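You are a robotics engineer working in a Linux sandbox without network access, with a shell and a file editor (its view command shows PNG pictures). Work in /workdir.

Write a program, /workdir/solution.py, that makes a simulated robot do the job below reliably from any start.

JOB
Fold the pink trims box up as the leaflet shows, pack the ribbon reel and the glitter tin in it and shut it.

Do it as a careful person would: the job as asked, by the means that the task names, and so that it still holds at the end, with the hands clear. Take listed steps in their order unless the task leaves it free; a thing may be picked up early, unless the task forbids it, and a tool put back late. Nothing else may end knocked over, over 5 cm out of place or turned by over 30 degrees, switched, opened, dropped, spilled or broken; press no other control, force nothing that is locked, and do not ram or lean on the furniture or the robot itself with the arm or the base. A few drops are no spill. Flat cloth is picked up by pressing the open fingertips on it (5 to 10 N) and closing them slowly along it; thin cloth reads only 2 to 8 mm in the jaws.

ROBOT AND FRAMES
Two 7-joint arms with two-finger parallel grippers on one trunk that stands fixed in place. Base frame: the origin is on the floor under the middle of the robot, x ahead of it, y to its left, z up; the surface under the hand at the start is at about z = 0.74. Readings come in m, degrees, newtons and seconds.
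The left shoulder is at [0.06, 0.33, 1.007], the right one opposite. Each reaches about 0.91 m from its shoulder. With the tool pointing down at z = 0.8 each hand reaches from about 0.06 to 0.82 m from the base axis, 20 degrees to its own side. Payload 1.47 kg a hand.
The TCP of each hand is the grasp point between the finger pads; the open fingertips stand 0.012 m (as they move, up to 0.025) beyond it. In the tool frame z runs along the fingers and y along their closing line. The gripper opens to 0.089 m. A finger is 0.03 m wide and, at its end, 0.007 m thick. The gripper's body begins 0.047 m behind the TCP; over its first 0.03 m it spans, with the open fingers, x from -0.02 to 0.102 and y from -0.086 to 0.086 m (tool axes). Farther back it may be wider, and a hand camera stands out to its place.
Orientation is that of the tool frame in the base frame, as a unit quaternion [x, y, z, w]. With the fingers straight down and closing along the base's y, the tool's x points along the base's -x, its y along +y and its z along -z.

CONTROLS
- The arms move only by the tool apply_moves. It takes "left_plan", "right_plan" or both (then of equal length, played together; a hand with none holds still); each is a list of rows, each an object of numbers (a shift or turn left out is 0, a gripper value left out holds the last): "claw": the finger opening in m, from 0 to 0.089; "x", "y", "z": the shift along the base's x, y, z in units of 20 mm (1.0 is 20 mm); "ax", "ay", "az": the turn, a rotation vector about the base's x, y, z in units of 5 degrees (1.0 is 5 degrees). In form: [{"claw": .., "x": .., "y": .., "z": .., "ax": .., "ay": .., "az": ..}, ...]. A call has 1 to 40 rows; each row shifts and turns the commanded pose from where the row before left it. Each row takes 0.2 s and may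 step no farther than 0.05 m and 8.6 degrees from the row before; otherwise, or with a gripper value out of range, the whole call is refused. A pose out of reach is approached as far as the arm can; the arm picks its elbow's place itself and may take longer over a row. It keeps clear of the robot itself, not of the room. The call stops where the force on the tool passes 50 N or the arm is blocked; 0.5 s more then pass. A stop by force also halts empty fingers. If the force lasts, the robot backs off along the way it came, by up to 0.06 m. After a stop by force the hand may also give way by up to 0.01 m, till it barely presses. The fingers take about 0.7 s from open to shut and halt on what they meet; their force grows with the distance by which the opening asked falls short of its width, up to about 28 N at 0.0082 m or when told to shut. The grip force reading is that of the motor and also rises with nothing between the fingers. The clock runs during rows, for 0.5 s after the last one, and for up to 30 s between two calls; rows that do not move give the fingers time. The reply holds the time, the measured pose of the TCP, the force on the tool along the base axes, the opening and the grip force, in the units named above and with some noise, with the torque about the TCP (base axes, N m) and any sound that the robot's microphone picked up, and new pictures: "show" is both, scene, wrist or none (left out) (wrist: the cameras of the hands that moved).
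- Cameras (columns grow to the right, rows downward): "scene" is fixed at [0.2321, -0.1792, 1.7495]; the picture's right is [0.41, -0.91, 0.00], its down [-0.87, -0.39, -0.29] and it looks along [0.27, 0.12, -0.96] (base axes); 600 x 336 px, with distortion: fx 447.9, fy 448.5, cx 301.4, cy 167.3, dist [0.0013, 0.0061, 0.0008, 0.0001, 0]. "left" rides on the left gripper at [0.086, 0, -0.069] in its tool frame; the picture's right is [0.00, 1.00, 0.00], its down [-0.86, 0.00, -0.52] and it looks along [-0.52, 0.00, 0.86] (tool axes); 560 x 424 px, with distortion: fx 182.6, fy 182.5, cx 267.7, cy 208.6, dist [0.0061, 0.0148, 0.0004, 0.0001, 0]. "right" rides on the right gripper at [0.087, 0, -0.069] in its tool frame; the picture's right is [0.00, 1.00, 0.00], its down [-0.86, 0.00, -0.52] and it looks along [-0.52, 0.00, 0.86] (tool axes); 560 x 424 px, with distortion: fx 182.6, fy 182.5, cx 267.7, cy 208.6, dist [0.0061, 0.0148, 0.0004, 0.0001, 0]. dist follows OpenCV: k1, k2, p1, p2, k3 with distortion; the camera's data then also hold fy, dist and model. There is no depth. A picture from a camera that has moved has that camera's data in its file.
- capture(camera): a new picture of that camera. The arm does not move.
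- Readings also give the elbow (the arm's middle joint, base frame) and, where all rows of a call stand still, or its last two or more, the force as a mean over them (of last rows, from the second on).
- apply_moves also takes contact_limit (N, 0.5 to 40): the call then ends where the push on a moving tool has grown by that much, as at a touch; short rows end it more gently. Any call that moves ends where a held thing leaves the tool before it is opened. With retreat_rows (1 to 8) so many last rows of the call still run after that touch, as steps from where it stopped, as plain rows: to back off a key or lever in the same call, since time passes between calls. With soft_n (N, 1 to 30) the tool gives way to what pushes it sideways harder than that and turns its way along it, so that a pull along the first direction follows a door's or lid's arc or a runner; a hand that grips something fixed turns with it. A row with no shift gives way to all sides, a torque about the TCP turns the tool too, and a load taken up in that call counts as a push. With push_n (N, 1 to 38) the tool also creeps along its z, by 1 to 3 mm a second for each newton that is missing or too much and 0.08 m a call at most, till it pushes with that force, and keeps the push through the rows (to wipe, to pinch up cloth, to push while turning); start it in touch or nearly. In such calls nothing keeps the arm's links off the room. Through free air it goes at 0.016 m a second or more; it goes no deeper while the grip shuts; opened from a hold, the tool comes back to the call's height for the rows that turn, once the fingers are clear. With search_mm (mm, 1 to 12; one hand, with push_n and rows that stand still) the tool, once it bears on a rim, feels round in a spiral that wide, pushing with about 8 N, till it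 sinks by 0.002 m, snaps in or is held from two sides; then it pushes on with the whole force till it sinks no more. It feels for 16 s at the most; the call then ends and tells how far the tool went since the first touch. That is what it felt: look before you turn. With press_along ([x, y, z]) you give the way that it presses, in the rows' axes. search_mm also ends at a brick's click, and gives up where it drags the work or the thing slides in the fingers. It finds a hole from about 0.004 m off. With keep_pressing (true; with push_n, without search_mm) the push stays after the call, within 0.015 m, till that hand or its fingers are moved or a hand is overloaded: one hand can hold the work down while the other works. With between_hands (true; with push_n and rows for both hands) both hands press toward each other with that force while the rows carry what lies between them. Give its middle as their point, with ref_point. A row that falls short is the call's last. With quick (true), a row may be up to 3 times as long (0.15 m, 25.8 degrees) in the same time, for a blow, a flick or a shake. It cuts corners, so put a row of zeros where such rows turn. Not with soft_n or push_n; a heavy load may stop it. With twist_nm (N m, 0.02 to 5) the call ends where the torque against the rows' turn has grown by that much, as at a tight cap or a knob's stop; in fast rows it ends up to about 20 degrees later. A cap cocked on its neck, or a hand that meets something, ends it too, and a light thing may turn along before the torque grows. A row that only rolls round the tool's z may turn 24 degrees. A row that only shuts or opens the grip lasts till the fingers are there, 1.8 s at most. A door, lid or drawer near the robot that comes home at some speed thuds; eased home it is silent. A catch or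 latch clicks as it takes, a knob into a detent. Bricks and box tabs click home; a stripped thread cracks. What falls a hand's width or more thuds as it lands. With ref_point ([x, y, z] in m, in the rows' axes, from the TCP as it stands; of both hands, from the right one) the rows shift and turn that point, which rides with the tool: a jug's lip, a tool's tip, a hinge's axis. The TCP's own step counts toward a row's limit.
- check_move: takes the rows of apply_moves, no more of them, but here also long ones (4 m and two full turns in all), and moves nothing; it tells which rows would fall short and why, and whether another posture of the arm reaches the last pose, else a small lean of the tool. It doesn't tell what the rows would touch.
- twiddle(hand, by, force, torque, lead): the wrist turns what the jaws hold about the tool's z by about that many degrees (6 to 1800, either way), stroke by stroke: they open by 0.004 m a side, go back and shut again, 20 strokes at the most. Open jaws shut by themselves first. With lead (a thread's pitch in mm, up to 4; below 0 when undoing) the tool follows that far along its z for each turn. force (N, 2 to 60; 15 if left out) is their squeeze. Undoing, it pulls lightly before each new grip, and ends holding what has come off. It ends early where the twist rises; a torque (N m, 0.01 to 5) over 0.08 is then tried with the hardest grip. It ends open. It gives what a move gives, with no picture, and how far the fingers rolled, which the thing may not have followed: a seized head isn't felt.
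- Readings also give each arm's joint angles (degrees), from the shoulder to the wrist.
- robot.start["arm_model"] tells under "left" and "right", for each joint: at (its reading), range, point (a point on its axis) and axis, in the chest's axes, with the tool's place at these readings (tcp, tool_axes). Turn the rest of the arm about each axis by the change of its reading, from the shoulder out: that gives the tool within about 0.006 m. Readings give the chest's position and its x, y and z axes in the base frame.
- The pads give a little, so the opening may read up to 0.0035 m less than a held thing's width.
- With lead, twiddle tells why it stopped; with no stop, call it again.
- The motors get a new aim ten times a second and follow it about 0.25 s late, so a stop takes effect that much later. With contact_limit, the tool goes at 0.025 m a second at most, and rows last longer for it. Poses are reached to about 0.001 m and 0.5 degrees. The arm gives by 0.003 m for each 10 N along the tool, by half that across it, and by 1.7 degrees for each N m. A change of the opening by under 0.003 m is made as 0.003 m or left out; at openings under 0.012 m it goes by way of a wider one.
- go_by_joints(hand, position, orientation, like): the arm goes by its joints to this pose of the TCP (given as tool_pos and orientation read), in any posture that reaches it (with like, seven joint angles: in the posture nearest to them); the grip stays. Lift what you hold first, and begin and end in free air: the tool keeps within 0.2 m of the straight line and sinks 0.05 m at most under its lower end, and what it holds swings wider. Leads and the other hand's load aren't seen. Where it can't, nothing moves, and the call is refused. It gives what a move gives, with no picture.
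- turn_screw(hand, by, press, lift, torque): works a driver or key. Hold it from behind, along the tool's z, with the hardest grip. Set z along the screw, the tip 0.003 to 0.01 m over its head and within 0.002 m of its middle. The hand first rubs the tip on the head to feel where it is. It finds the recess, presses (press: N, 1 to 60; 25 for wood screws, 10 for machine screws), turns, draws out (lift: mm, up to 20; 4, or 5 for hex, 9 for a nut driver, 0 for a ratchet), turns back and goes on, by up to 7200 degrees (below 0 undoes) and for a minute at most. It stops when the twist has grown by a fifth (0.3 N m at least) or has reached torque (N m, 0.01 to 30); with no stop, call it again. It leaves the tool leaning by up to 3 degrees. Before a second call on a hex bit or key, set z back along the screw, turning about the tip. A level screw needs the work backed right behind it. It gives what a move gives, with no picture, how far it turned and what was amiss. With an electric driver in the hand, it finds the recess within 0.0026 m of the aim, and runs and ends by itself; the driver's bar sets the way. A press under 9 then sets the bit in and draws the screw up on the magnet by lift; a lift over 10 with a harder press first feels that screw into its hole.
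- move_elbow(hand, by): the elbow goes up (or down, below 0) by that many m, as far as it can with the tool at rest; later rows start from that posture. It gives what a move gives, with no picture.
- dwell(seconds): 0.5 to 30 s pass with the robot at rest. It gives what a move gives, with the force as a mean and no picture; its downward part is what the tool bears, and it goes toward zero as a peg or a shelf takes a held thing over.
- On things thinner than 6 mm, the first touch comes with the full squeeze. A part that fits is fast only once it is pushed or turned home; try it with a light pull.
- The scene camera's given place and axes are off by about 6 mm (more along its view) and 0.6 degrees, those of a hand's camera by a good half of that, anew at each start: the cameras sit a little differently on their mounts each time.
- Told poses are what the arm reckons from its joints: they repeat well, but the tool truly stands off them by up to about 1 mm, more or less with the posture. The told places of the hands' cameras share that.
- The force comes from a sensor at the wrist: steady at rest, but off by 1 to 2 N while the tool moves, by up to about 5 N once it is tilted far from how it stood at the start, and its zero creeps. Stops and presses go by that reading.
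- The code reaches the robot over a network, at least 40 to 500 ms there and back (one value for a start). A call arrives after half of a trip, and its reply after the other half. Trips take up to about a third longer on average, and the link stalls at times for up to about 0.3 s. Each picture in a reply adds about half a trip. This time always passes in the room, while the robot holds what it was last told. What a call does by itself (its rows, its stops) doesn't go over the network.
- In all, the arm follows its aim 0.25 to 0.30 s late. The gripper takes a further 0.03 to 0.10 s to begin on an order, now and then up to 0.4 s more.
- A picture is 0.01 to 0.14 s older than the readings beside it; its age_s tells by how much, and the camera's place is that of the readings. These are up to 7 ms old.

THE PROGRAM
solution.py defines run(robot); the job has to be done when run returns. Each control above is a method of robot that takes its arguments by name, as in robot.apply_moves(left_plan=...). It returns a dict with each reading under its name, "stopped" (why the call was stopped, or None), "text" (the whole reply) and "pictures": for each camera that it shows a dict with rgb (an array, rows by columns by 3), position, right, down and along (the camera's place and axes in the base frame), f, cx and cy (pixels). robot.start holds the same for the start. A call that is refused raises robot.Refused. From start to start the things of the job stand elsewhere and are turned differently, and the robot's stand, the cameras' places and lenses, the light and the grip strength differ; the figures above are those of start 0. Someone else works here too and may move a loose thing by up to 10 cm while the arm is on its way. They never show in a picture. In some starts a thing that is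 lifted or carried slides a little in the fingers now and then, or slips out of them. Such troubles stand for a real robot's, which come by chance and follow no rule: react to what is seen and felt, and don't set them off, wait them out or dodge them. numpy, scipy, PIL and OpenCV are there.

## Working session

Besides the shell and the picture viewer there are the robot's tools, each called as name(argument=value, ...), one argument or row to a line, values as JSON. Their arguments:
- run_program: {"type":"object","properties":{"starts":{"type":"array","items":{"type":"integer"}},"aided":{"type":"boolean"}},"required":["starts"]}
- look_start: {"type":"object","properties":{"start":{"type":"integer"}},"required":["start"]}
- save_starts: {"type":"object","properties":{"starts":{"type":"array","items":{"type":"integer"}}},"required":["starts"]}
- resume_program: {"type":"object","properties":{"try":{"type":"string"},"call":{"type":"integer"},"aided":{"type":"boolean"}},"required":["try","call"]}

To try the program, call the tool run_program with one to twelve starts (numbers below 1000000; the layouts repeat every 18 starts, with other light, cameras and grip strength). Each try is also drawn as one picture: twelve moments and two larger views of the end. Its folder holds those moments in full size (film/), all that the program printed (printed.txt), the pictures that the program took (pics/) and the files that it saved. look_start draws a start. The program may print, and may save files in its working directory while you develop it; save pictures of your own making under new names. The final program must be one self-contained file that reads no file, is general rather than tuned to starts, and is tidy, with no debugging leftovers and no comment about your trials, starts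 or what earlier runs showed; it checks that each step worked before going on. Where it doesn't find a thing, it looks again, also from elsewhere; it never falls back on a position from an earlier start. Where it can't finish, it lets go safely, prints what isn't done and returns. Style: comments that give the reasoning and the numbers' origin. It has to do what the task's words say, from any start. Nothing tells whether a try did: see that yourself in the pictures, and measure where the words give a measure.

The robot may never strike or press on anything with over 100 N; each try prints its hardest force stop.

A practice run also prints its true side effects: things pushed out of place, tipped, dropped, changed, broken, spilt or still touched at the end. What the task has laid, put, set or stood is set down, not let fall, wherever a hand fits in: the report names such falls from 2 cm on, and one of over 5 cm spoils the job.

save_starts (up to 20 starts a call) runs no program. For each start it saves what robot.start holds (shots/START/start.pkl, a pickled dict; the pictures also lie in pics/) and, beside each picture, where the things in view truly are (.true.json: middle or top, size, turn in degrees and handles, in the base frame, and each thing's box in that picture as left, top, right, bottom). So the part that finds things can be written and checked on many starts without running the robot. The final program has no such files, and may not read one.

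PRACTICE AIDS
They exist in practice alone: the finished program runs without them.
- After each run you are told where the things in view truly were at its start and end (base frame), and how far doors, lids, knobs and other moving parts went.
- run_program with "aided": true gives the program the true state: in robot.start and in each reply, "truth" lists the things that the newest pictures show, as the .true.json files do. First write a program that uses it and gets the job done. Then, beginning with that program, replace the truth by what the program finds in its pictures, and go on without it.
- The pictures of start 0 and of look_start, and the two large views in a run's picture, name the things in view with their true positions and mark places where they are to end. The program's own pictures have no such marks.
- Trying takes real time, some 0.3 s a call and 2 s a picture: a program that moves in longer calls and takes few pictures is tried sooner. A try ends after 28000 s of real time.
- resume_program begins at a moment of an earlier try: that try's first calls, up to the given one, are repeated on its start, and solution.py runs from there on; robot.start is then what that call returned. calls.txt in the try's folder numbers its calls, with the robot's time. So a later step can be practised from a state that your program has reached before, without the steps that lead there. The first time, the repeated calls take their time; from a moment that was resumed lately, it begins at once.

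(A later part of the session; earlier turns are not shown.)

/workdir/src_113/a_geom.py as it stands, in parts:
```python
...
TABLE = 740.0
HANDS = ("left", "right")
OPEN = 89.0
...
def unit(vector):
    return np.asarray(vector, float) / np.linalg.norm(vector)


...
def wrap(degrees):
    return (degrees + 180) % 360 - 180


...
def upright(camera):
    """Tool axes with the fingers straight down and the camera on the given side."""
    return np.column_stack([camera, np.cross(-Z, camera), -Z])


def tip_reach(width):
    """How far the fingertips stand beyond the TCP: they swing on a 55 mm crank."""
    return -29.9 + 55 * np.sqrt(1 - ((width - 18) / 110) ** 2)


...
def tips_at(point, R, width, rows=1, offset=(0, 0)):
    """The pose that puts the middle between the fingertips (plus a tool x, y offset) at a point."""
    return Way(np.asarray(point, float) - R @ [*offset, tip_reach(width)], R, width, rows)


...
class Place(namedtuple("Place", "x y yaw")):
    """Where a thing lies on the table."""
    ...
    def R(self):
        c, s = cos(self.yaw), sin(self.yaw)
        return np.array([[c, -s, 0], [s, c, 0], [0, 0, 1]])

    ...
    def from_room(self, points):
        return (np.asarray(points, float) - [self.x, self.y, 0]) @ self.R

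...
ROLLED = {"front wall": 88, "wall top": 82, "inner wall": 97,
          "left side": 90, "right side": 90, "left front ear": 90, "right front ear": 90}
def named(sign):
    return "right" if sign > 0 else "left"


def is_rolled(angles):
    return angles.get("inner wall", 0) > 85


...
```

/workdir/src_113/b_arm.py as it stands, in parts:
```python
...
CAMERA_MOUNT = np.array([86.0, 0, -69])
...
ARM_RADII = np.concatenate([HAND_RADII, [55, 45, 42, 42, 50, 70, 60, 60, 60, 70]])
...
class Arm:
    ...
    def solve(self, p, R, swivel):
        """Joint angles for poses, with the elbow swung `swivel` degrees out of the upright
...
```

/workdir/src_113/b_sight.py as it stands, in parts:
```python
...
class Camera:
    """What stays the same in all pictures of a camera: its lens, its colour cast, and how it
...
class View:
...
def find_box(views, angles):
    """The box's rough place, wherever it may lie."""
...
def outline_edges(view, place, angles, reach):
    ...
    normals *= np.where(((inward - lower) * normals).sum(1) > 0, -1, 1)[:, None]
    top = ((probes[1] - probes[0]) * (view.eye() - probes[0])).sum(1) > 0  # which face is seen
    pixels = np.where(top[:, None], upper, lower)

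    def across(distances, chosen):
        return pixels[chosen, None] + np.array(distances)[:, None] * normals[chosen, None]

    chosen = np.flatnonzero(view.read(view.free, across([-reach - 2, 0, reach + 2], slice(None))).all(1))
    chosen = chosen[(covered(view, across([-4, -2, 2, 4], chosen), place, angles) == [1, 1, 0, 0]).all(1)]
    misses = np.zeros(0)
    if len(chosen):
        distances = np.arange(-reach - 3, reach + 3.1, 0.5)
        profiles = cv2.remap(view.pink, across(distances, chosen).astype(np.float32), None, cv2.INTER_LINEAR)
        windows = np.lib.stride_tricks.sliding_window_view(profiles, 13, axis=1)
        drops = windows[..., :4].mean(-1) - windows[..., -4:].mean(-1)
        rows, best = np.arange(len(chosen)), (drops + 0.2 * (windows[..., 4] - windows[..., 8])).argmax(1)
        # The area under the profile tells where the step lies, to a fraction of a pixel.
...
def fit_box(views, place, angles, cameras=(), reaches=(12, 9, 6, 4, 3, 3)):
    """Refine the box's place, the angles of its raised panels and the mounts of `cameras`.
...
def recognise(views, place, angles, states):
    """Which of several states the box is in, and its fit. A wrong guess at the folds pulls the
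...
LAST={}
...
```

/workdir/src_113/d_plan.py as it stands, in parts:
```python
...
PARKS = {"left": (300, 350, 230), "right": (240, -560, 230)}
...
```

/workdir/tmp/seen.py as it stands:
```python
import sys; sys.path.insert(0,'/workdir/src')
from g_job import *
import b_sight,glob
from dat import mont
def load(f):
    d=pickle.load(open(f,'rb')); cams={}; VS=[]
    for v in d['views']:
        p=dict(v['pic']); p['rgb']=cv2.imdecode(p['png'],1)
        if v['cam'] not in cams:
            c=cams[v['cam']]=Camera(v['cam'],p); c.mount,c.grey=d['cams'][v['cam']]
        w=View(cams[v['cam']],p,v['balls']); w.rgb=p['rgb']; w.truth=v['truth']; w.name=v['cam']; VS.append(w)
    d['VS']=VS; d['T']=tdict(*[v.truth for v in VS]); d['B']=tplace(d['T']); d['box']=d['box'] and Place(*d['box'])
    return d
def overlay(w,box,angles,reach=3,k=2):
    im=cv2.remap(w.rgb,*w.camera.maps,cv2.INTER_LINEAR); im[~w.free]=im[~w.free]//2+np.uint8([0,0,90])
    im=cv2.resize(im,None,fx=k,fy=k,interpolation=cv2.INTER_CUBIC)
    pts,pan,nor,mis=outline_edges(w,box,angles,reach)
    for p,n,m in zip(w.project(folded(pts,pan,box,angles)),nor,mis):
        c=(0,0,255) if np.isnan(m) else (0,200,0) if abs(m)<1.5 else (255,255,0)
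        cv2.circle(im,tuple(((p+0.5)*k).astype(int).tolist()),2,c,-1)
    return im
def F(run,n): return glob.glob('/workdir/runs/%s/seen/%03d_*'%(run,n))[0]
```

View /workdir/m.png

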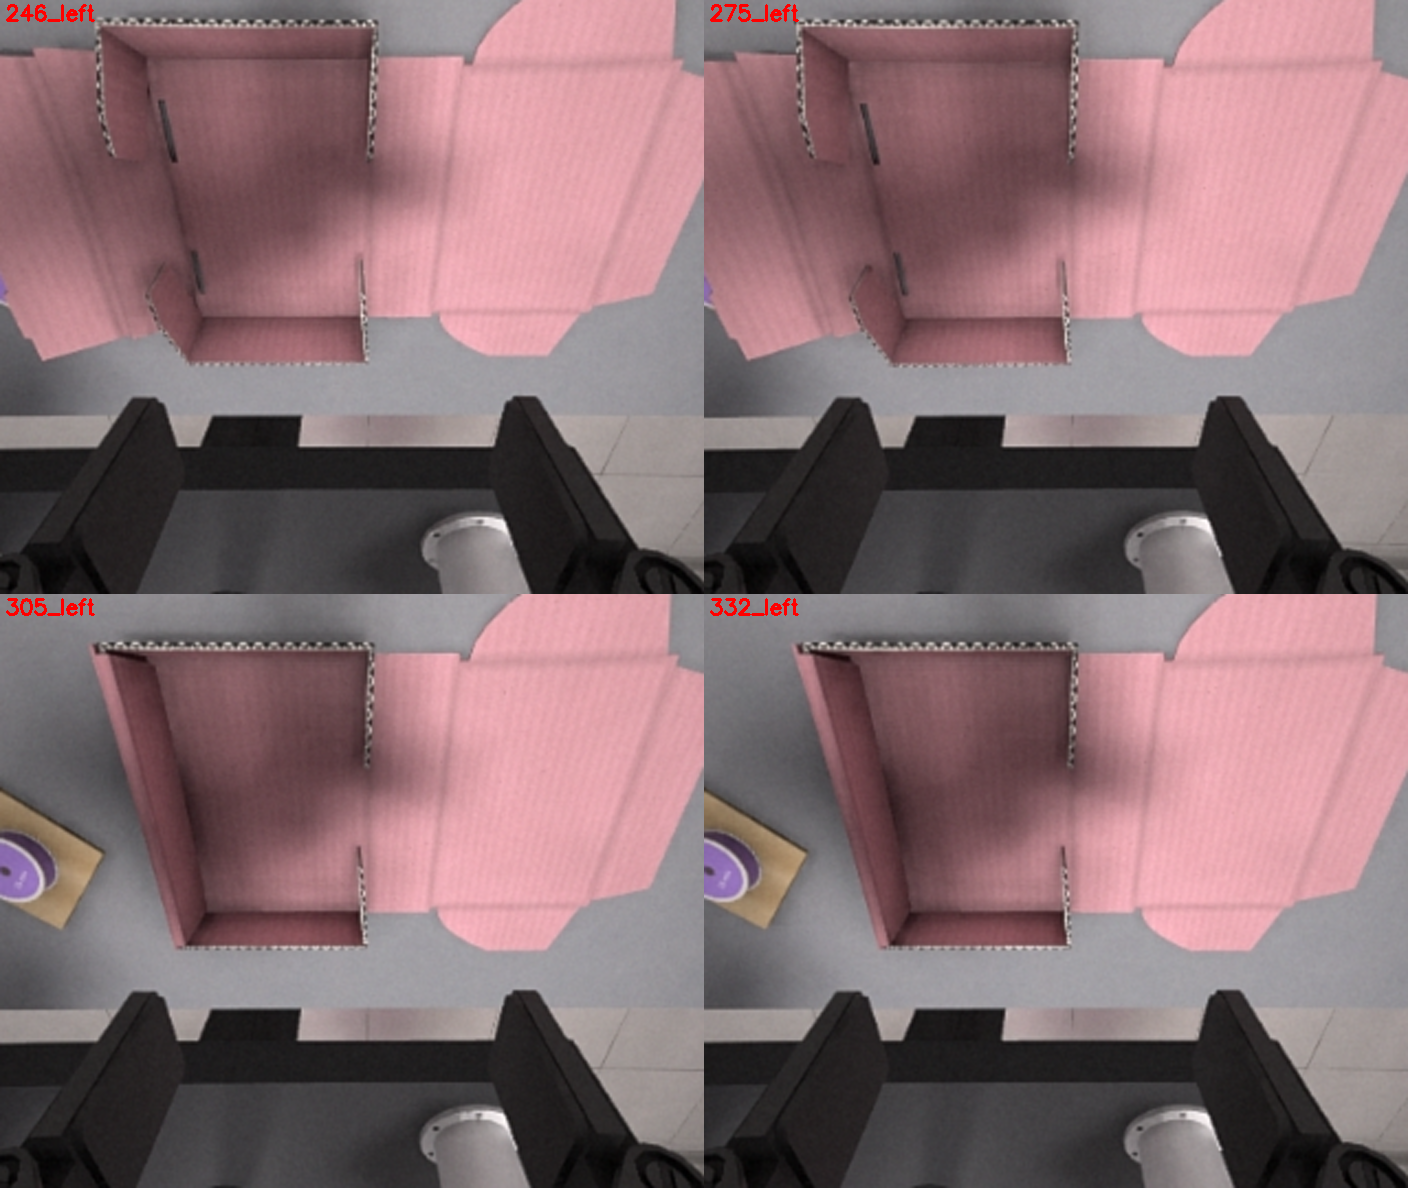

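```bash
cd /workdir; python - <<'E'
import glob,os
c=[l.split() for l in open('runs/113_start532/calls.txt')]
print(c[:3])
caps=[l for l in c if l[-1]=='capture']
pics=sorted(os.path.basename(f)[:-4] for f in glob.glob('runs/113_start532/pics/*.png'))[3:]
print(len(caps),len(pics))
for a,b in zip(caps,pics): print(a[0],a[1],b,end=' | ')
E
sed -n 200,262p runs/113_start532/calls.txt | tr '\n' ';'; echo; cat tmp/probe5.py; cat src/d_plan.py
```

```text
[['1', '3.3', 's', 'go_by_joints'], ['2', '7.1', 's', 'go_by_joints'], ['3', '7.3', 's', 'capture']]
64 64
3 7.3 004_scene | 5 11.5 006_left | 8 19.4 010_left | 11 27.2 014_left | 14 33.2 018_right | 17 38.8 022_right | 20 46.6 026_right | 22 54.0 029_scene | 24 57.3 031_right | 28 69.1 037_right | 34 79.8 044_left | 50 123.1 065_scene | 53 127.2 068_right | 57 137.8 073_left | 63 149.1 081_right | 76 190.2 097_scene | 78 192.8 099_right | 82 201.1 104_right | 87 211.3 109_left | 97 237.4 121_scene | 100 242.2 124_right | 104 251.1 129_left | 110 264.9 136_right | 120 292.4 147_scene | 123 296.6 150_right | 127 306.1 154_right | 133 318.7 161_left | 143 345.5 172_scene | 146 350.2 175_right | 150 359.4 179_left | 156 372.4 186_right | 166 401.1 197_scene | 169 406.1 200_right | 173 415.2 204_right | 179 426.4 211_left | 193 456.7 226_scene | 196 460.6 229_right | 200 469.6 233_left | 209 487.6 243_scene | 212 492.9 246_left | 216 502.1 250_right | 222 513.0 256_left | 236 553.2 272_scene | 239 558.7 275_left | 243 567.5 279_right | 249 579.1 285_left | 264 620.5 302_scene | 267 626.0 305_left | 271 635.4 309_right | 276 645.8 314_left | 290 682.6 329_scene | 293 687.5 332_left | 297 696.7 336_right | 302 705.9 341_left | 316 743.3 356_scene | 319 748.8 359_left | 323 757.9 363_right | 328 768.3 368_left | 342 804.6 383_scene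 | 345 810.2 386_left | 349 819.9 390_right | 354 829.2 395_left | 368 868.0 410_scene | 371 873.5 413_left | 200 469.6 s capture;201 471.8 s apply_moves;202 473.0 s apply_moves;203 475.5 s apply_moves;204 478.5 s apply_moves;205 481.6 s apply_moves;206 483.6 s apply_moves;207 485.1 s apply_moves;208 487.4 s go_by_joints;209 487.6 s capture;210 489.2 s apply_moves;211 492.7 s go_by_joints;212 492.9 s capture;213 497.1 s go_by_joints;214 498.5 s apply_moves;215 501.9 s go_by_joints;216 502.1 s capture;217 503.4 s apply_moves;218 506.0 s apply_moves;219 508.9 s apply_moves;220 510.5 s apply_moves;221 512.8 s go_by_joints;222 513.0 s capture;223 514.1 s apply_moves;224 523.0 s apply_moves;225 528.6 s apply_moves;226 531.7 s apply_moves;227 533.9 s apply_moves;228 535.8 s apply_moves;229 540.2 s apply_moves;230 541.8 s apply_moves;231 543.4 s apply_moves;232 545.8 s go_by_joints;233 547.8 s apply_moves;234 549.5 s apply_moves;235 553.0 s go_by_joints;236 553.2 s capture;237 555.0 s apply_moves;238 558.5 s go_by_joints;239 558.7 s capture;240 563.6 s go_by_joints;241 564.8 s apply_moves;242 567.2 s go_by_joints;243 567.5 s capture;244 568.8 s apply_moves;245 571.4 s apply_moves;246 574.5 s apply_moves;247 576.0 s apply_moves;248 578.9 s go_by_joints;249 579.1 s capture;250 580.3 s apply_moves;251 589.1 s apply_moves;252 594.4 s apply_moves;253 598.2 s apply_moves;254 599.5 s apply_moves;255 601.7 s apply_moves;256 603.7 s apply_moves;257 608.2 s apply_moves;258 609.9 s apply_moves;259 611.7 s apply_moves;260 614.1 s go_by_joints;261 616.0 s apply_moves;262 618.0 s apply_moves;
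import sys; sys.path.insert(0,'/workdir/src')
from g_job import *
def setup(robot):
    Dev.resume=None
    job=make(Job,robot); rig=job.rig
    rs=[robot.capture(camera=c) for c in ('scene','left','right')]
    T=tdict(*[r.get('truth') for r in rs]); B=tplace(T)
    job.angles={n:T[n]['now'] for n in PANELS if n in T and abs(T[n].get('now',0))>1}
    hand=max(HANDS,key=lambda h:rig.pose(h).p[2]); holder=other(hand)
    for h in HANDS: rig.aim[h]=rig.aim[h]._replace(width=0)
    job.box=B; w=rig.pose(hand); R=B.R.T@w.R
    camera=U*np.sign(R[0,0]); tip=B.from_room(w.p+w.R[:,2]*tip_reach(w.width))
    best=min(product((-35,0,35),(-12,0,12)),key=lambda s:(lambda a:np.abs(a.R-R).sum()*100+abs((a.p+a.R[:,2]*tip_reach(0))[0]-tip[0]))(aside(creasing_ways(camera,job.angles),*s,v=-3)[0]))
    a=aside(creasing_ways(camera,job.angles),*best,v=-3)[0]
    print(hand,camera,best,'tip',tip,'want',a.p+a.R[:,2]*tip_reach(0),ANGLES(T),B, 'holder',B.from_room(rig.pose(holder).p))
    return job,hand,camera,best
def dump():
    for l in open('dev.txt'):
        if 'FW=' in l or 'WT=' in l: print(re.sub(r'(L.E|R.E)=\d+ ','',l.strip())[:150])
def trial(robot,off,angles={'front wall':40}):
    job,hand,camera,slant=setup(robot)
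    job.box=Place(*job.box.to_room([0,off,0])[:2],job.box.yaw)
    ways=aside(creasing_ways(camera,angles)+closing_ways(camera),*slant,v=-3)
    for a,b in ((0,14),(14,18),(18,26),(26,-4)): job.go(hand,ways[a:b],show='wrist')
    print('touch',job.go(hand,ways[-4:],contact_limit=20,show='wrist'))
    job.squeeze_home(hand,camera,slant)
    open('/workdir/tmp/last.txt','w').write(''.join(re.sub(r'(L.E|R.E|LS|RS)=\d+ ','',l)[:170].rstrip()+'\n' for l in open('dev.txt') if 'WT=' in l))
from c_rig import *

# ---------------------------------------------------------------------------------------
# Choosing hands and postures, and getting there.

SWIVELS = (0, -35, 35, -65, 65)
# Where each hand waits: on its own side, above everything but the leaflet.
PARKS = {"left": (300, 350, 230), "right": (240, -560, 230)}
GOOD = 35.0  # so many degrees or mm to spare are as good as any more


class Room:
    """What stands in the way: the leaflet, and upright blocks (place, half sizes, height)."""

    def __init__(self):
        self.leaflet = None
        self.table_front = 0.0  # the table is known to reach so near to the robot
        self.blocks = {"mast": (Place(-95, 0, 0), (35, 35), 1500),
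                       "left pedestal": (Place(60, 330, 0), (60, 60), 250),
                       "right pedestal": (Place(60, -330, 0), (60, 60), 250)}

    def gaps(self, points):
        """How far each point is from the nearest of them."""
        gap = np.inf
        for place, half, height in self.blocks.values():
            beyond = np.abs(place.from_room(points)) - [*half, height]
            gap = np.minimum(gap, np.linalg.norm(np.maximum(beyond, 0), axis=-1) + np.minimum(beyond.max(-1), 0))
        if self.leaflet:
            # The sheet leans back on a stand, so all behind it counts as solid.
            local = self.leaflet.from_room(points)
            before = local @ unit(np.cross(LEAFLET_RISE, V))
            gap = np.minimum(gap, np.maximum.reduce(
                [before, np.abs(local[..., 1]) - LEAFLET_HALF, local[..., 2] - LEAFLET_RISE[2]]))
        return gap


# One way of doing a thing: poses in the box frame, what the doer needs to know of it, a
# handicap in degrees or mm to spare, and how many last poses come after the hold has ended.
Option = namedtuple("Option", "ways detail handicap alone", defaults=[None, 0.0, 0])
Choice = namedtuple("Choice", "hand option joints")
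Plan = namedtuple("Plan", "work hold spare")


class Planner:
    def __init__(self, rig, room):
        self.rig, self.room = rig, room
        self.out = list(HANDS)  # the hands that are away from their waiting places
        self.latest = None  # the hand and swivel last brought out
        self.failed = []  # those with which the present step has gone wrong
        self.parks = {}
        for hand in HANDS:
            way = tips_at(PARKS[hand], upright(U), OPEN)
            self.parks[hand] = way, rig.arms[hand].solve(way.p, way.R, 0)[0][0]

    def postures(self, hand, box, options, swivels):
        """All options that a hand can follow with one of the swivels, coming from its waiting
        place: their numbers, first joint angles, what they have to spare, handicaps and balls."""
        arm = self.rig.arms[hand]
        numbers = np.tile(np.arange(len(options)), len(swivels))
        swivels = np.repeat(swivels, len(options))
        p, R, width = (np.array([[way[i] for way in option.ways] for option in options])[numbers]
                       for i in range(3))
        joints, ease = arm.solve(box.to_room(p), box.R @ R, np.repeat(swivels, width.shape[1]))
        joints, ease = joints.reshape(*width.shape, 7), ease.reshape(width.shape).min(1)
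        # Neighbouring poses must not lie on the two sides of a joint's dead zone.
        fit = (ease > 0) & (np.abs(np.diff(joints, axis=1)).max((1, 2), initial=0) < 120)
        # An elbow that is swung out stays on its side: where this model takes the upper arm
        # through the upright, the robot goes round it and winds the first joint to its end.
        fit &= (swivels == 0) | (joints[..., 1].min(1) * joints[..., 1].max(1) > 0)
        numbers, swivels, width, joints, ease = (values[fit] for values in (numbers, swivels, width, joints, ease))

        parts = np.linspace(0.3, 0.85, 4)[:, None]
        path = np.concatenate([self.parks[hand][1] * (1 - parts) + joints[:, :1] * parts, joints], 1)
        balls = arm.balls(path, np.pad(width, [(0, 0), (4, 0)], "edge").ravel())
        waiting = self.rig.arms[other(hand)].balls(self.parks[other(hand)][1], OPEN)
        room = np.minimum.reduce([(self.room.gaps(balls) - ARM_RADII)[:, :-SHOULDER_BALLS].min(1),
                                  (balls[..., 2] - ARM_RADII)[:, FINGER_BALLS:].min(1),
                                  gaps(balls, BERTHS, waiting, BERTHS)])
        # The balls are a little larger than the robot, so a gap of nothing still has some to spare.
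        spare = np.minimum(np.minimum(GOOD, ease), 2 * room.reshape(path.shape[:2]).min(1) + 15)
        handicaps = np.array([options[number].handicap + 0.08 * abs(swivel) + 12 * self.failed.count((hand, swivel))
                              for number, swivel in zip(numbers, swivels)])
        return numbers, joints[:, 0], spare, handicaps, balls.reshape(*path.shape[:2], len(ARM_RADII), 3)

    def choose(self, box, works, holds=None, pairing=None, hands=HANDS):
        """Pick a working hand and one of `works`, and for the other hand one of `holds`, so that
        both have the most to spare. `pairing(work, points)` gives a further handicap for
        holding at each of the points."""
        best, plan = -np.inf, Plan(None, None, 0)
        if holds is not None:
            # Card that juts out over the table's edge cannot be pressed on.
            holds = [hold for hold in holds if hold.detail.side
                     or box.to_room(hold.detail.point)[0] > self.room.table_front]
            if not holds:
                return plan
        for hand in hands:
            numbers, joints, spare, handicaps, balls = self.postures(hand, box, works, SWIVELS)
            holding = None
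            for i in np.argsort(handicaps - spare)[:16]:
                if spare[i] - handicaps[i] <= best or spare[i] <= 0:
                    continue
                work = Choice(hand, works[numbers[i]], joints[i])
                if holds is None:
                    best, plan = spare[i] - handicaps[i], Plan(work, None, spare[i])
                    continue
                holding = holding or self.postures(other(hand), box, holds, SWIVELS[:3])
                hold_numbers, hold_joints, hold_spare, hold_handicaps, hold_balls = holding
                shared = balls[i, :balls.shape[1] - work.option.alone]
                apart = gaps(hold_balls[:, -1], BERTHS, shared, np.tile(BERTHS, len(shared)))
                least = np.minimum(np.minimum(hold_spare, spare[i]), 1.5 * apart)
                scores = np.where(least > 0, least - handicaps[i] - hold_handicaps, -np.inf)
                if pairing:
                    scores -= pairing(work.option.detail, np.array([hold.detail.point for hold in holds]))[hold_numbers]
                if scores.max(initial=-np.inf) > best:
                    top = scores.argmax()
                    hold = Choice(other(hand), holds[hold_numbers[top]], hold_joints[top])
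                    best, plan = scores[top], Plan(work, hold, least[top])
        self.score = best  #DEV
        return plan

    def rise(self, hand, height):
        """Lift a hand until all of it is so high: straight up, unless the arm has to draw in."""
        for slope in (0, 0.4, 0.8):
            pose = self.rig.pose(hand)
            short = height - underside(pose)
            inward = unit((self.rig.arms[hand].points[0] - pose.p) * [1, 1, 0])
            if short < 10 or self.rig.strive(hand, short * (Z + slope * inward)):
                return

    def travel(self, hand, way, joints):
        """Go by the joints; if the robot finds no way, go in two halves."""
        try:
            self.rig.jump(hand, way, joints)
        except Miss:
            if self.rig.reading["stopped"]:
                raise
            middle = (self.rig.joints(hand) + joints) / 2
            p, R, *_ = self.rig.arms[hand].forward(middle)
            self.rig.jump(hand, Way(p[0] + 40 * Z, R[0], way.width), middle)
            self.rig.jump(hand, way, joints)

    def withdraw(self, height, keep=None):
        """Send the hands back to their waiting places, the last to come going first."""
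        for hand in [hand for hand in self.out[::-1] if hand != keep]:
            self.rise(hand, height)
            self.travel(hand, *self.parks[hand])
            self.out.remove(hand)

    def enter(self, box, choice):
        """Bring a hand from its waiting place to the first pose of its option."""
        if choice is None:
            raise Miss("no posture of the arms reaches there")
        way = box.carry(choice.option.ways[0])
        if abs(way.width - self.rig.aim[choice.hand].width) > 0.6:
            self.rig.shift(choice.hand, 0, way.width)
        self.out.append(choice.hand)
        self.latest = choice.hand, round(choice.joints[2])
        self.travel(choice.hand, way, choice.joints)
```

save_starts(
  starts=[532,534],
)

```text
shots/532: start.pkl, pics/000_scene.true.json, pics/000_right.true.json, pics/000_left.true.json
shots/534: start.pkl, pics/000_scene.true.json, pics/000_right.true.json, pics/000_left.true.json
```

```bash
cd /workdir; cat src/b_arm.py; cat runs/113_start532/pics/256_left.json; cat tmp/gl.py | head -50
```

```text
from a_geom import *

# ---------------------------------------------------------------------------------------
# The arms. The robot keeps clear of itself only by stopping short, and not of the room at
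# all, so postures are chosen beforehand on a model made of balls.

CAMERA_MOUNT = np.array([86.0, 0, -69])
# Tool x, y, z and radius: the camera, its bracket, the body's front corner, the body and the wrist.
BODY_BALLS = np.array([(*CAMERA_MOUNT, 24), (55, 0, -100, 16), (14, 0, -62, 24), (0, 0, -80, 38),
                       (0, 0, -115, 42), (0, 0, -155, 42), (0, 0, -200, 45), (0, 0, -247, 48)])
HAND_RADII = np.concatenate([[14, 14, 16, 16, 18, 18, 20, 20], BODY_BALLS[:, 3]])
ARM_RADII = np.concatenate([HAND_RADII, [55, 45, 42, 42, 50, 70, 60, 60, 60, 70]])
# The robot's own guard keeps a hand farther from the other upper arm and shoulder than their size calls for.
BERTHS = np.concatenate([ARM_RADII[:-4], [80, 85, 90, 135]])
FINGER_BALLS, SHOULDER_BALLS = 6, 3  # the first and the last so many


def hand_balls(p, R, width):
    """Centres of the balls that cover a hand (fingers, knuckles and the rest) for any number of poses."""
    p, R, width = np.reshape(p, (-1, 3)), np.reshape(R, (-1, 3, 3)), np.ravel(width)
    local = np.zeros((len(p), len(HAND_RADII), 3))
    local[:, :6, 1] = (width[:, None] / 2 + [2, 2, 4, 4, 8, 8]) * np.tile([1, -1], 3)
    local[:, :6, 2] = tip_reach(width)[:, None] - [16, 16, 37, 37, 58, 58]
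    local[:, 6:8, 1] = np.outer(25 + 0.46 * width, [1, -1])
    local[:, 6:8, 2] = -58
    local[:, 8:] = BODY_BALLS[:, :3]
    return p[:, None] + local @ R.transpose(0, 2, 1)


def underside(way):
    """The height of a hand's lowest part."""
    return (hand_balls(*way[:3])[0, :, 2] - HAND_RADII).min()


class Arm:
    def __init__(self, start, hand):
        model = start["arm_model"][hand]
        axes = np.array(start["chest axes"])
        origin = np.array(start["chest position"]) * 1000 - TABLE * Z
        self.zero = np.array(model["at"], float)
        self.limits = np.array(model["range"], float)
        self.points = np.array(model["point"]) * 1000 @ axes + origin
        self.axes = np.array([unit(axis) for axis in model["axis"]]) @ axes
        self.tcp = np.array(model["tcp"]) * 1000 @ axes + origin
        self.tool = Rotation.from_matrix((np.array(model["tool_axes"]) @ axes).T).as_matrix()
        self.skew = np.array([np.cross(np.eye(3), axis) for axis in self.axes])
        # The two arms are alike but count their odd joints in opposite senses.
        self.sense = np.sign(self.axes[0, 2])

    def forward(self, joints):
        """TCP, tool axes, joint points and joint axes for rows of joint angles."""
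        change = np.reshape(joints, (-1, 7)) - self.zero
        R, shift = np.tile(np.eye(3), (len(change), 1, 1)), np.zeros((len(change), 3))
        points, axes = np.zeros((2, len(change), 7, 3))
        for i, skew in enumerate(self.skew):
            points[:, i], axes[:, i] = R @ self.points[i] + shift, R @ self.axes[i]
            angle = change[:, i, None, None]
            R = R @ (np.eye(3) + sin(angle) * skew + (1 - cos(angle)) * (skew @ skew))
            shift = points[:, i] - R @ self.points[i]
        return R @ self.tcp + shift, R @ self.tool, points, axes

    def solve(self, p, R, swivel):
        """Joint angles for poses, with the elbow swung `swivel` degrees out of the upright
        plane, and the ease of each posture: the degrees it has to spare (below 0: not reached)."""
        p, R = np.reshape(p, (-1, 3)), np.reshape(R, (-1, 3, 3))
        out = p - 200 * R[:, :, 2] - self.points[0]
        joints = np.tile([0.0, 20, 0, 100, 0, 60, 0], (len(p), 1))
        joints[:, 2] = swivel
        joints[:, 0] = self.sense * np.degrees(np.arctan2(out[:, 1], out[:, 0])) - joints[:, 2]
        free = [0, 1, 3, 4, 5]
        for _ in range(22):
            tcp, tool, points, axes = self.forward(joints)
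            miss = np.hstack([p - tcp, 300 * (R[:, :, 2] - tool[:, :, 2])])
            slope = np.concatenate([np.cross(axes, tcp[:, None] - points),
                                    300 * np.cross(axes, tool[:, None, :, 2])], 2)[:, free]
            step = np.linalg.solve(slope @ slope.transpose(0, 2, 1) + 100 * np.eye(5),
                                   slope @ miss[..., None])[..., 0]
            joints[:, free] += np.degrees(step / np.maximum(1, np.abs(step).max(1) / 0.4)[:, None])
        # The last joint only rolls the tool, so it follows from the rest.
        _, tool, _, axes = self.forward(joints)
        have, want = tool[:, :, 0], R[:, :, 0]
        joints[:, 6] += np.degrees(np.arctan2((np.cross(have, want) * axes[:, 6]).sum(1),
                                              (have * want).sum(1)))
        joints = wrap(joints)
        spare = np.minimum(joints - self.limits[:, 0], self.limits[:, 1] - joints).min(1)
        # The elbow is straight at 23 degrees. The wrist is straight at 0, where the arm's own
        # solver swings it about unforeseeably.
        ease = np.minimum.reduce([spare + 10, joints[:, 3] - 25, 1.5 * (joints[:, 5] - 5)])
        return joints, np.where((np.abs(miss).max(1) < 1.5) & (spare > 0), ease, -100.0)

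    def balls(self, joints, width):
        tcp, tool, points, axes = self.forward(joints)
        wrist, elbow = points[:, 5], points[:, 3]
        side, back = -self.sense * axes[:, 5], -self.sense * axes[:, 4]
        links = [wrist, wrist + 70 * side, wrist + 75 * side + 80 * back,
                 wrist + 40 * side + 160 * back, wrist + 240 * back, *np.linspace(elbow, points[:, 1], 5)]
        return np.concatenate([hand_balls(tcp, tool, np.broadcast_to(width, len(tcp))),
                               np.stack(links, 1)], 1)


def gaps(balls, radii, points, sizes=0):
    """For each set of balls, the least gap to any of the given points (or balls of `sizes`)."""
    points = np.reshape(points, (-1, 3))
    flat, nearest = balls.reshape(-1, 3), []
    for part in np.array_split(flat, len(flat) * len(points) // 200000 + 1):  # in parts, to save memory
        squares = (part ** 2).sum(1)[:, None] + (points ** 2).sum(1) - 2 * part @ points.T
        nearest.append((np.sqrt(np.maximum(squares, 0)) - sizes).min(1, initial=1000))
    return (np.concatenate(nearest).reshape(balls.shape[:2]) - radii).min(1)
{"position": [0.602, 0.0823, 0.9593], "right": [0.0024, -0.9385, 0.3454], "down": [-0.8578, 0.1757, 0.4831], "along": [-0.514, -0.2974, -0.8046], "f": 182.6, "cx": 267.7, "cy": 208.6, "fy": 182.5, "dist": [0.0061, 0.0148, 0.0004, 0.0001, 0], "model": "radial", "age_s": 0.038}from seen import *
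b_sight.LOCK[0]=1.0
rng=np.random.default_rng(0)
fs=sorted(glob.glob('/workdir/runs/066*/seen/*glance*')); fs=[fs[i] for i in rng.permutation(len(fs))[:int(sys.argv[1])]]
def agree(view,box,angles):
    pix=view.project(box.to_room(card_points(angles,40)))
    c=np.clip(pix,0,view.camera.size)
    pixels=np.array(list(product(*map(np.arange,np.maximum(c.min(0)-30,0),c.max(0)+30,(5,5))))).reshape(-1,2)
    pixels=pixels[view.read(view.free,pixels)]
    a=covered(view,pixels,box,angles); b=view.read(view.pink,pixels)>0.5
    return (a&b).sum()/max(1,(a|b).sum()), (a&b).sum()/max(1,a.sum())
for f in fs:
    d=load(f); A=dict(d['angles']); V_=d['VS']
    if d['pinching']: A[named(d['pinching'][1])+' side']=90
    o=f[14:26]+f[-14:-11]
    for k in range(5):
        sh=np.zeros(3) if k==0 else heading(rng.uniform(0,360) if k%2 else d['box'].yaw+90*rng.integers(4))*rng.uniform(15,100 if k>2 else 40)
        b0=Place(*(np.array(d['box'])+sh))
        box,fitted,share=max((fit_box(V_,b0,A,reaches=r) for r in((5,3,3),(12,9,6,4,3))),key=lambda f:f[2])
        size=np.linalg.norm(np.subtract(box,b0)*[1,1,2]); ok=share>=0.55 and size<=15
        err=np.hypot(box.x-d['B'].x,box.y-d['B'].y)
        o+=' | %s%3.0f %.2f e%.0f %.2f,%.2f'%('*' if ok else ' ',np.linalg.norm(sh),share,err,*agree(V_[0],box,{**A,**fitted}))
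    print(o,flush=True)
```

```bash
cd /workdir; cat > tmp/off.py <<'E'
import sys; sys.path.insert(0,'/workdir/tmp')
from seen import *
class Off:
    def __init__(s,run,start):
        s.dir='/workdir/runs/%s/pics/'%run
        st=pickle.load(open('/workdir/shots/%d/start.pkl'%start,'rb')); s.st=st
        s.arms={h:Arm(st,h) for h in HANDS}; s.cams={}
        s.park={h:s.arms[h].solve(*tips_at(PARKS[h],upright(U),OPEN)[:2],0)[0][0] for h in HANDS}
        s.names=sorted(os.path.basename(f)[:-4] for f in glob.glob(s.dir+'*.png'))[3:]
    def pose(s,n):
        p=json.load(open(s.dir+n+'.json')); A=np.column_stack([p[a] for a in('right','down','along')])
        L=np.column_stack([[0,1,0],unit([-0.86,0,-0.52]),unit([-0.52,0,0.86])]); R=Rotation.from_matrix(A@L.T).as_matrix()
        return np.array(p['position'])*1000-TABLE*Z-R@CAMERA_MOUNT,R
    def view(s,n,width=OPEN):
        p=json.load(open(s.dir+n+'.json')); p['rgb']=cv2.imread(s.dir+n+'.png')[...,::-1].copy(); name=n.split('_')[1]
        if name not in s.cams: s.cams[name]=Camera(name,p)
        balls=[]
        for h in HANDS:
            j,w=s.park[h],OPEN
            if h==name: j,w=s.arms[h].solve(*s.pose(n),0)[0][0],width
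            balls.append(np.column_stack([s.arms[h].balls(j,w)[0],ARM_RADII]))
        v=View(s.cams[name],p,np.vstack(balls)); v.rgb=p['rgb']; return v
    def calib(s):
        views=[s.view(n) for n in s.names[:7]]
        box=find_box(views[1:],{})[0]
        box,_,share=fit_box(views,box,{},list(s.cams.values()),(16,12,9,6,4,3,3)); print('calib',np.array(box),share); return box
E
cat > tmp/o532.py <<'E'
from off import *
o=Off('113_start532',532); box=o.calib()
A={'left side':77,'right side':77,'left front ear':81,'right front ear':81,'left back ear':93,'right back ear':93}
vs=[o.view('243_scene'),o.view('246_left')]
box=find_box(vs,{**A,'front wall':40})[0]
A={**A,**fit_box(vs,box,A)[1]}
state,box,fitted,share=recognise(vs,box,A,[{'front wall':a} for a in (40,0,10,20)]); print(state,np.array(box),fitted,share)
A=fitted
ims=[overlay(vs[1],box,A)]
for n,w in(('250_right',56),('256_left',0),('279_right',56),('285_left',0)):
    v=o.view(n,w); p,R=o.pose(n)
    b,f,sh=max((fit_box([v],box,A,reaches=r) for r in((5,3,3),(12,9,6,4,3))),key=lambda f:f[2])
    print(n,'tip',box.from_room(p+R[:,2]*tip_reach(w)),'z',(box.R.T@R[:,2]*100).round(),'x',(box.R.T@R[:,0]*100).round(),'shift',box.from_room([b.x,b.y,0]),b.yaw-box.yaw,sh)
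    if w==0: ims.append(overlay(v,b,f))
outs=[ROLLED, *({"front wall": wall, "wall top": top, "inner wall": inner} for wall in (35, 50, 65) for top, inner in ((0, 0), (25, 8), (54, 15), (54, 38), (12, 60)))]
for pair in(('272_scene','275_left'),('302_scene','305_left'),('329_scene','332_left')):
    vs=[o.view(n) for n in pair]
    state,box,fitted,share=recognise(vs,box,A,outs); print(pair,state,np.array(box),{k:round(v) for k,v in fitted.items()},share,LAST['scores']-LAST['scores'][0])
    print('  rolled fit',fit_box(vs,box,{**A,**ROLLED}))
    A.update({n:fitted.get(n,0) for n in state})
    if pair[0][0:3]=='302': ims.append(overlay(vs[1],box,A))
cv2.imwrite('/workdir/m.png',np.vstack([np.hstack(ims[:2]),np.hstack(ims[2:])])[...,::-1])
E
cd tmp && time python o532.py
```

```text
calib [ 508.  -191.2  199.1] 0.974485596707819
{'front wall': 40} [ 481.3 -121.3  180.3] {'left side': np.float64(78.97616594361266), 'right side': np.float64(77.70846158830172), 'left front ear': np.float64(78.6752108997331), 'right front ear': np.float64(79.99624038916892), 'left back ear': np.float64(95.7779221143836), 'right back ear': np.float64(93.20392912573305), 'front wall': np.float64(34.82174955212588)} 0.8631346578366446
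250_right tip [ 95.2   1.  129.9] z [ -0. -53. -85.] x [ -0.  85. -53.] shift [-1.  -3.1  0. ] -0.30724222484562347 0.9574468085106383
256_left tip [ -36.  -170.9  131.4] z [ -0.  35. -94.] x [-100.    0.    0.] shift [-0.4  1.7  0. ] 0.11062657896545147 0.84375
279_right tip [ 95.8  -0.1 123.6] z [ -0. -69. -72.] x [  0. -72.  69.] shift [-1.3 -2.6  0. ] 0.07022023932461252 0.9326923076923077
285_left tip [ -33.  -178.1  120.6] z [ -0.  34. -94.] x [-100.   -0.    0.] shift [1.3 1.7 0. ] -0.38411398694231025 0.8273809523809523
('272_scene', '275_left') {'front wall': 35, 'wall top': 0, 'inner wall': 0} [ 479.6 -121.6  180.4] {'left side': 77, 'right side': 78, 'left front ear': 77, 'right front ear': 79, 'left back ear': 96, 'right back ear': 93, 'front wall': 34} 0.9045454545454545 [    0.   -200.  -1274.7 -1822.5 -1236.7  -203.9  -756.1 -1903.1 -1970.3 -1834.6  -549.  -1527.3 -2268.4 -2234.2 -2128.9]
  rolled fit (Place(x=np.float64(487.21398559073), y=np.float64(-120.59846146328783), yaw=np.float64(178.6689268172378)), {'left side': np.float64(87.29777358030096), 'right side': np.float64(89.96645030068989), 'left front ear': np.float64(89.99897065281579), 'right front ear': np.float64(90.0), 'left back ear': np.float64(96.79052494804155), 'right back ear': np.float64(91.65415794121523), 'front wall': np.float64(88.09680992354357), 'wall top': np.float64(82.00000811432099), 'inner wall': np.float64(97.0)}, np.float64(0.5447941888619855))
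('302_scene', '305_left') {'front wall': 65, 'wall top': 54, 'inner wall': 15} [ 479.5 -121.4  180.1] {'left side': 91, 'right side': 88, 'left front ear': 78, 'right front ear': 80, 'left back ear': 96, 'right back ear': 93, 'front wall': 80, 'wall top': 59, 'inner wall': 18} 0.8551068883610451 [   0.   320.6 1443.4 2046.2 1408.5   28.8  779.5 2089.  2117.5 2019.1  440.2 1547.7 2387.5 2294.1 2271.9]
  rolled fit (Place(x=np.float64(479.38333205961106), y=np.float64(-121.07864110061394), yaw=np.float64(180.14397650231507)), {'left side': np.float64(90.70595487621797), 'right side': np.float64(89.31331679292285), 'left front ear': np.float64(89.86483051527287), 'right front ear': np.float64(89.85071825234706), 'left back ear': np.float64(96.14341820392099), 'right back ear': np.float64(92.4730095282965), 'front wall': np.float64(88.7161331018466), 'wall top': np.float64(82.13492484191266), 'inner wall': np.float64(97.11156737382332)}, np.float64(0.7677725118483413))
('329_scene', '332_left') {'front wall': 65, 'wall top': 54, 'inner wall': 15} [ 479.  -122.1  180.2] {'left side': 91, 'right side': 89, 'left front ear': 77, 'right front ear': 80, 'left back ear': 96, 'right back ear': 93, 'front wall': 80, 'wall top': 59, 'inner wall': 18} 0.8427230046948356 [   0.   310.6 1421.4 2044.3 1396.4   20.9  764.2 2061.5 2117.8 2000.8  426.7 1529.  2388.2 2287.6 2262.7]
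  rolled fit (Place(x=np.float64(478.96326937807817), y=np.float64(-121.71307596104495), yaw=np.float64(180.15345838831772)), {'left side': np.float64(90.74723534241815), 'right side': np.float64(89.54890798650366), 'left front ear': np.float64(89.9833751669641), 'right front ear': np.float64(89.85222382097022), 'left back ear': np.float64(96.13400248237721), 'right back ear': np.float64(92.38697083438792), 'front wall': np.float64(88.40520222063643), 'wall top': np.float64(82.00157536113453), 'inner wall': np.float64(96.98736285516391)}, np.float64(0.7886977886977887))
real	0m5.719s
user	0m5.875s
sys	0m0.201s
```

```bash
cd /workdir/tmp; cat > o532b.py <<'E'
from off import *
o=Off('113_start532',532); box=o.calib()
A={'left back ear':96,'right back ear':93,**ROLLED}
vs=[o.view('302_scene'),o.view('305_left')]
box,A,share=fit_box(vs,Place(479.4,-121.1,180.1),A); print(share)
ims=[overlay(v,box,A) for v in vs]
pk=cv2.resize(np.dstack([vs[1].pink*255]*3).astype(np.uint8),None,fx=2,fy=2)
a=ims[0][100:672,300:1000]; b=ims[1][60:632,250:950]; c=pk[60:632,250:950]
cv2.imwrite('/workdir/m.png',np.hstack([a,b,c])[...,::-1])
E
python o532b.py; ls /workdir/runs/*/seen/*survey* | cut -d/ -f4 | cut -c1-3 | uniq -c
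```

```text
calib [ 508.  -191.2  199.1] 0.974485596707819
0.7719714964370546
     18 055
     10 056
      3 057
     85 058
      2 059
    109 060
      1 061
    218 062
    225 063
     42 064
    213 066
      2 067
      6 068
    222 069
      1 070
      1 071
      2 072
      1 073
      1 074
      1 075
     54 077
      2 088
      7 089
     13 090
      3 091
      5 092
      2 093
     21 097
```

View /workdir/m.png

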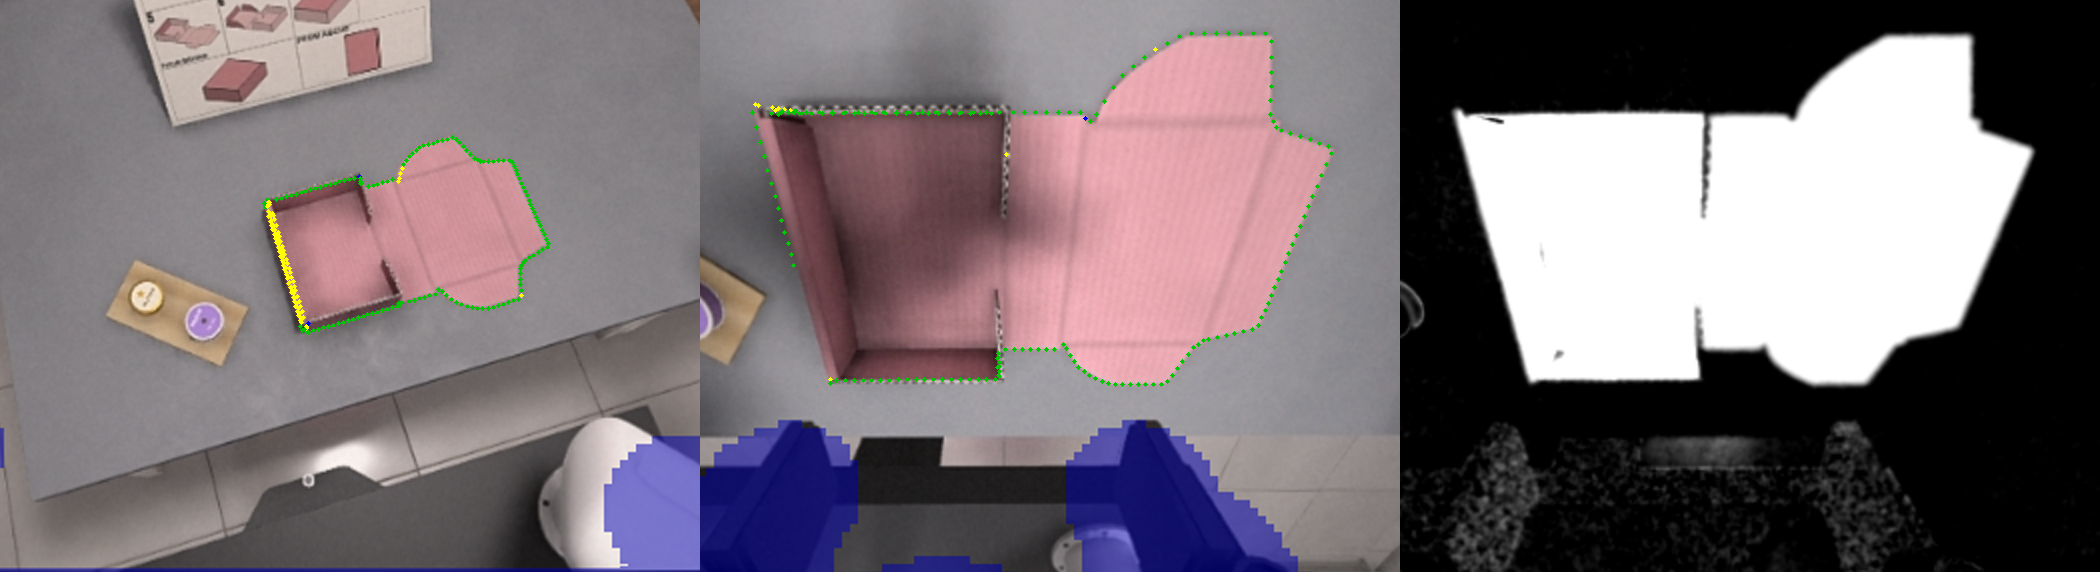

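```bash
cd /workdir; sed -i 's/across(\[-4, -2, 2, 4\], chosen)/across([-4, -2, OUTER[0], 4], chosen)/' src/b_sight.py; echo 'OUTER=[2]' >> src/b_sight.py
cat > tmp/outer.py <<'E'
from seen import *
rng=np.random.default_rng(1); kind=sys.argv[1]
fs=sorted(f for r in('066','069','077','097','063') for f in glob.glob('/workdir/runs/%s*/seen/*%s*'%(r,kind))); fs=[fs[i] for i in rng.permutation(len(fs))[:int(sys.argv[2])]]
E={o:[] for o in(2,1.25,0.9)}
for f in fs:
    d=load(f); B=d['B']; A=dict(d['angles'])
    if not B or not d['box']: continue
    if A.get('inner wall',0)>85: A={**A,**ROLLED}
    if kind=='glance' and d['pinching']: A[named(d['pinching'][1])+' side']=90
    for o in E:
        b_sight.OUTER[0]=o
        if kind=='survey': state,box,fitted,share=recognise(d['VS'],d['box'],A,d['outcomes'] or [{}])
        else: state={}; box,fitted,share=max((fit_box(d['VS'],d['box'],A,reaches=r) for r in((5,3,3),(12,9,6,4,3))),key=lambda f:f[2])
        e=B.from_room([box.x,box.y,0])[:2]; ea=max([abs(fitted.get(n,0)-d['T'][n]['now']) for n in state if n in d['T']],default=0)
        E[o].append([*e,wrap(box.yaw-B.yaw),share,ea,is_rolled(fitted),len(LAST['misses'])])
np.set_printoptions(precision=2)
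for o,e in E.items():
    e=np.array(e)
    for r in(0,1):
        x=e[e[:,5]==r]; print(kind,o,'rolled' if r else 'open',len(x),'mean',x[:,:3].mean(0),'sd',x[:,:3].std(0),'max',np.abs(x[:,:3]).max(0),'share',np.percentile(x[:,3],[0,5,50]),'ang',np.percentile(x[:,4],[50,95,100]),'n',np.percentile(x[:,6],[0,50]))
E
cd tmp; (timeout 280 python outer.py survey 130 > r1.txt 2>&1 &  timeout 280 python outer.py glance 150 > r2.txt 2>&1; wait); cat r1.txt r2.txt
```

```text
survey 2 open 72 mean [-0.06  0.41 -0.05] sd [0.64 1.1  0.13] max [1.35 6.92 0.42] share [0.55 0.91 0.97] ang [ 0.34  4.38 45.66] n [282.  408.5]
survey 2 rolled 58 mean [-2.16  0.02 -0.33] sd [16.46  2.44  2.29] max [126.31  15.61  17.58] share [0.12 0.83 0.93] ang [ 0.79  8.98 15.3 ] n [306.  384.5]
survey 1.25 open 72 mean [-0.08  0.41 -0.05] sd [0.64 1.12 0.13] max [1.34 7.14 0.42] share [0.55 0.94 0.98] ang [ 0.35  4.39 45.85] n [278. 406.]
survey 1.25 rolled 58 mean [-2.16  0.06 -0.16] sd [16.67  1.42  0.86] max [127.92   5.88   6.47] share [0.13 0.88 0.95] ang [0.8  8.62 9.32] n [296.  363.5]
survey 0.9 open 72 mean [-0.08  0.41 -0.06] sd [0.64 1.14 0.12] max [1.34 7.37 0.41] share [0.55 0.94 0.98] ang [ 0.36  4.39 45.96] n [268. 397.]
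survey 0.9 rolled 58 mean [-2.43  0.07 -0.42] sd [16.13  2.62  2.35] max [121.93  15.58  16.8 ] share [0.09 0.79 0.91] ang [ 0.84  8.41 18.44] n [279.  363.5]
glance 2 open 101 mean [-0.42  1.12  0.03] sd [6.12 6.66 0.75] max [60.64 66.41  7.23] share [0.02 0.83 0.94] ang [0. 0. 0.] n [35. 98.]
glance 2 rolled 49 mean [-1.89  1.81 -0.22] sd [11.51  6.92  0.95] max [81.28 48.62  6.59] share [0.06 0.65 0.85] ang [0. 0. 0.] n [ 63. 114.]
glance 1.25 open 101 mean [-0.43  1.12  0.02] sd [6.11 6.65 0.75] max [60.64 66.41  7.23] share [0.02 0.83 0.95] ang [0. 0. 0.] n [35. 97.]
glance 1.25 rolled 49 mean [-1.86  1.81 -0.21] sd [11.51  6.91  0.95] max [81.28 48.62  6.59] share [0.07 0.66 0.87] ang [0. 0. 0.] n [ 61. 107.]
glance 0.9 open 101 mean [-0.43  1.13  0.02] sd [6.11 6.65 0.75] max [60.64 66.41  7.23] share [0.02 0.83 0.95] ang [0. 0. 0.] n [34. 95.]
glance 0.9 rolled 49 mean [-1.58  2.03 -0.24] sd [9.5  8.05 1.1 ] max [66.96 56.88  7.71] share [0.07 0.74 0.89] ang [0. 0. 0.] n [55. 98.]
```

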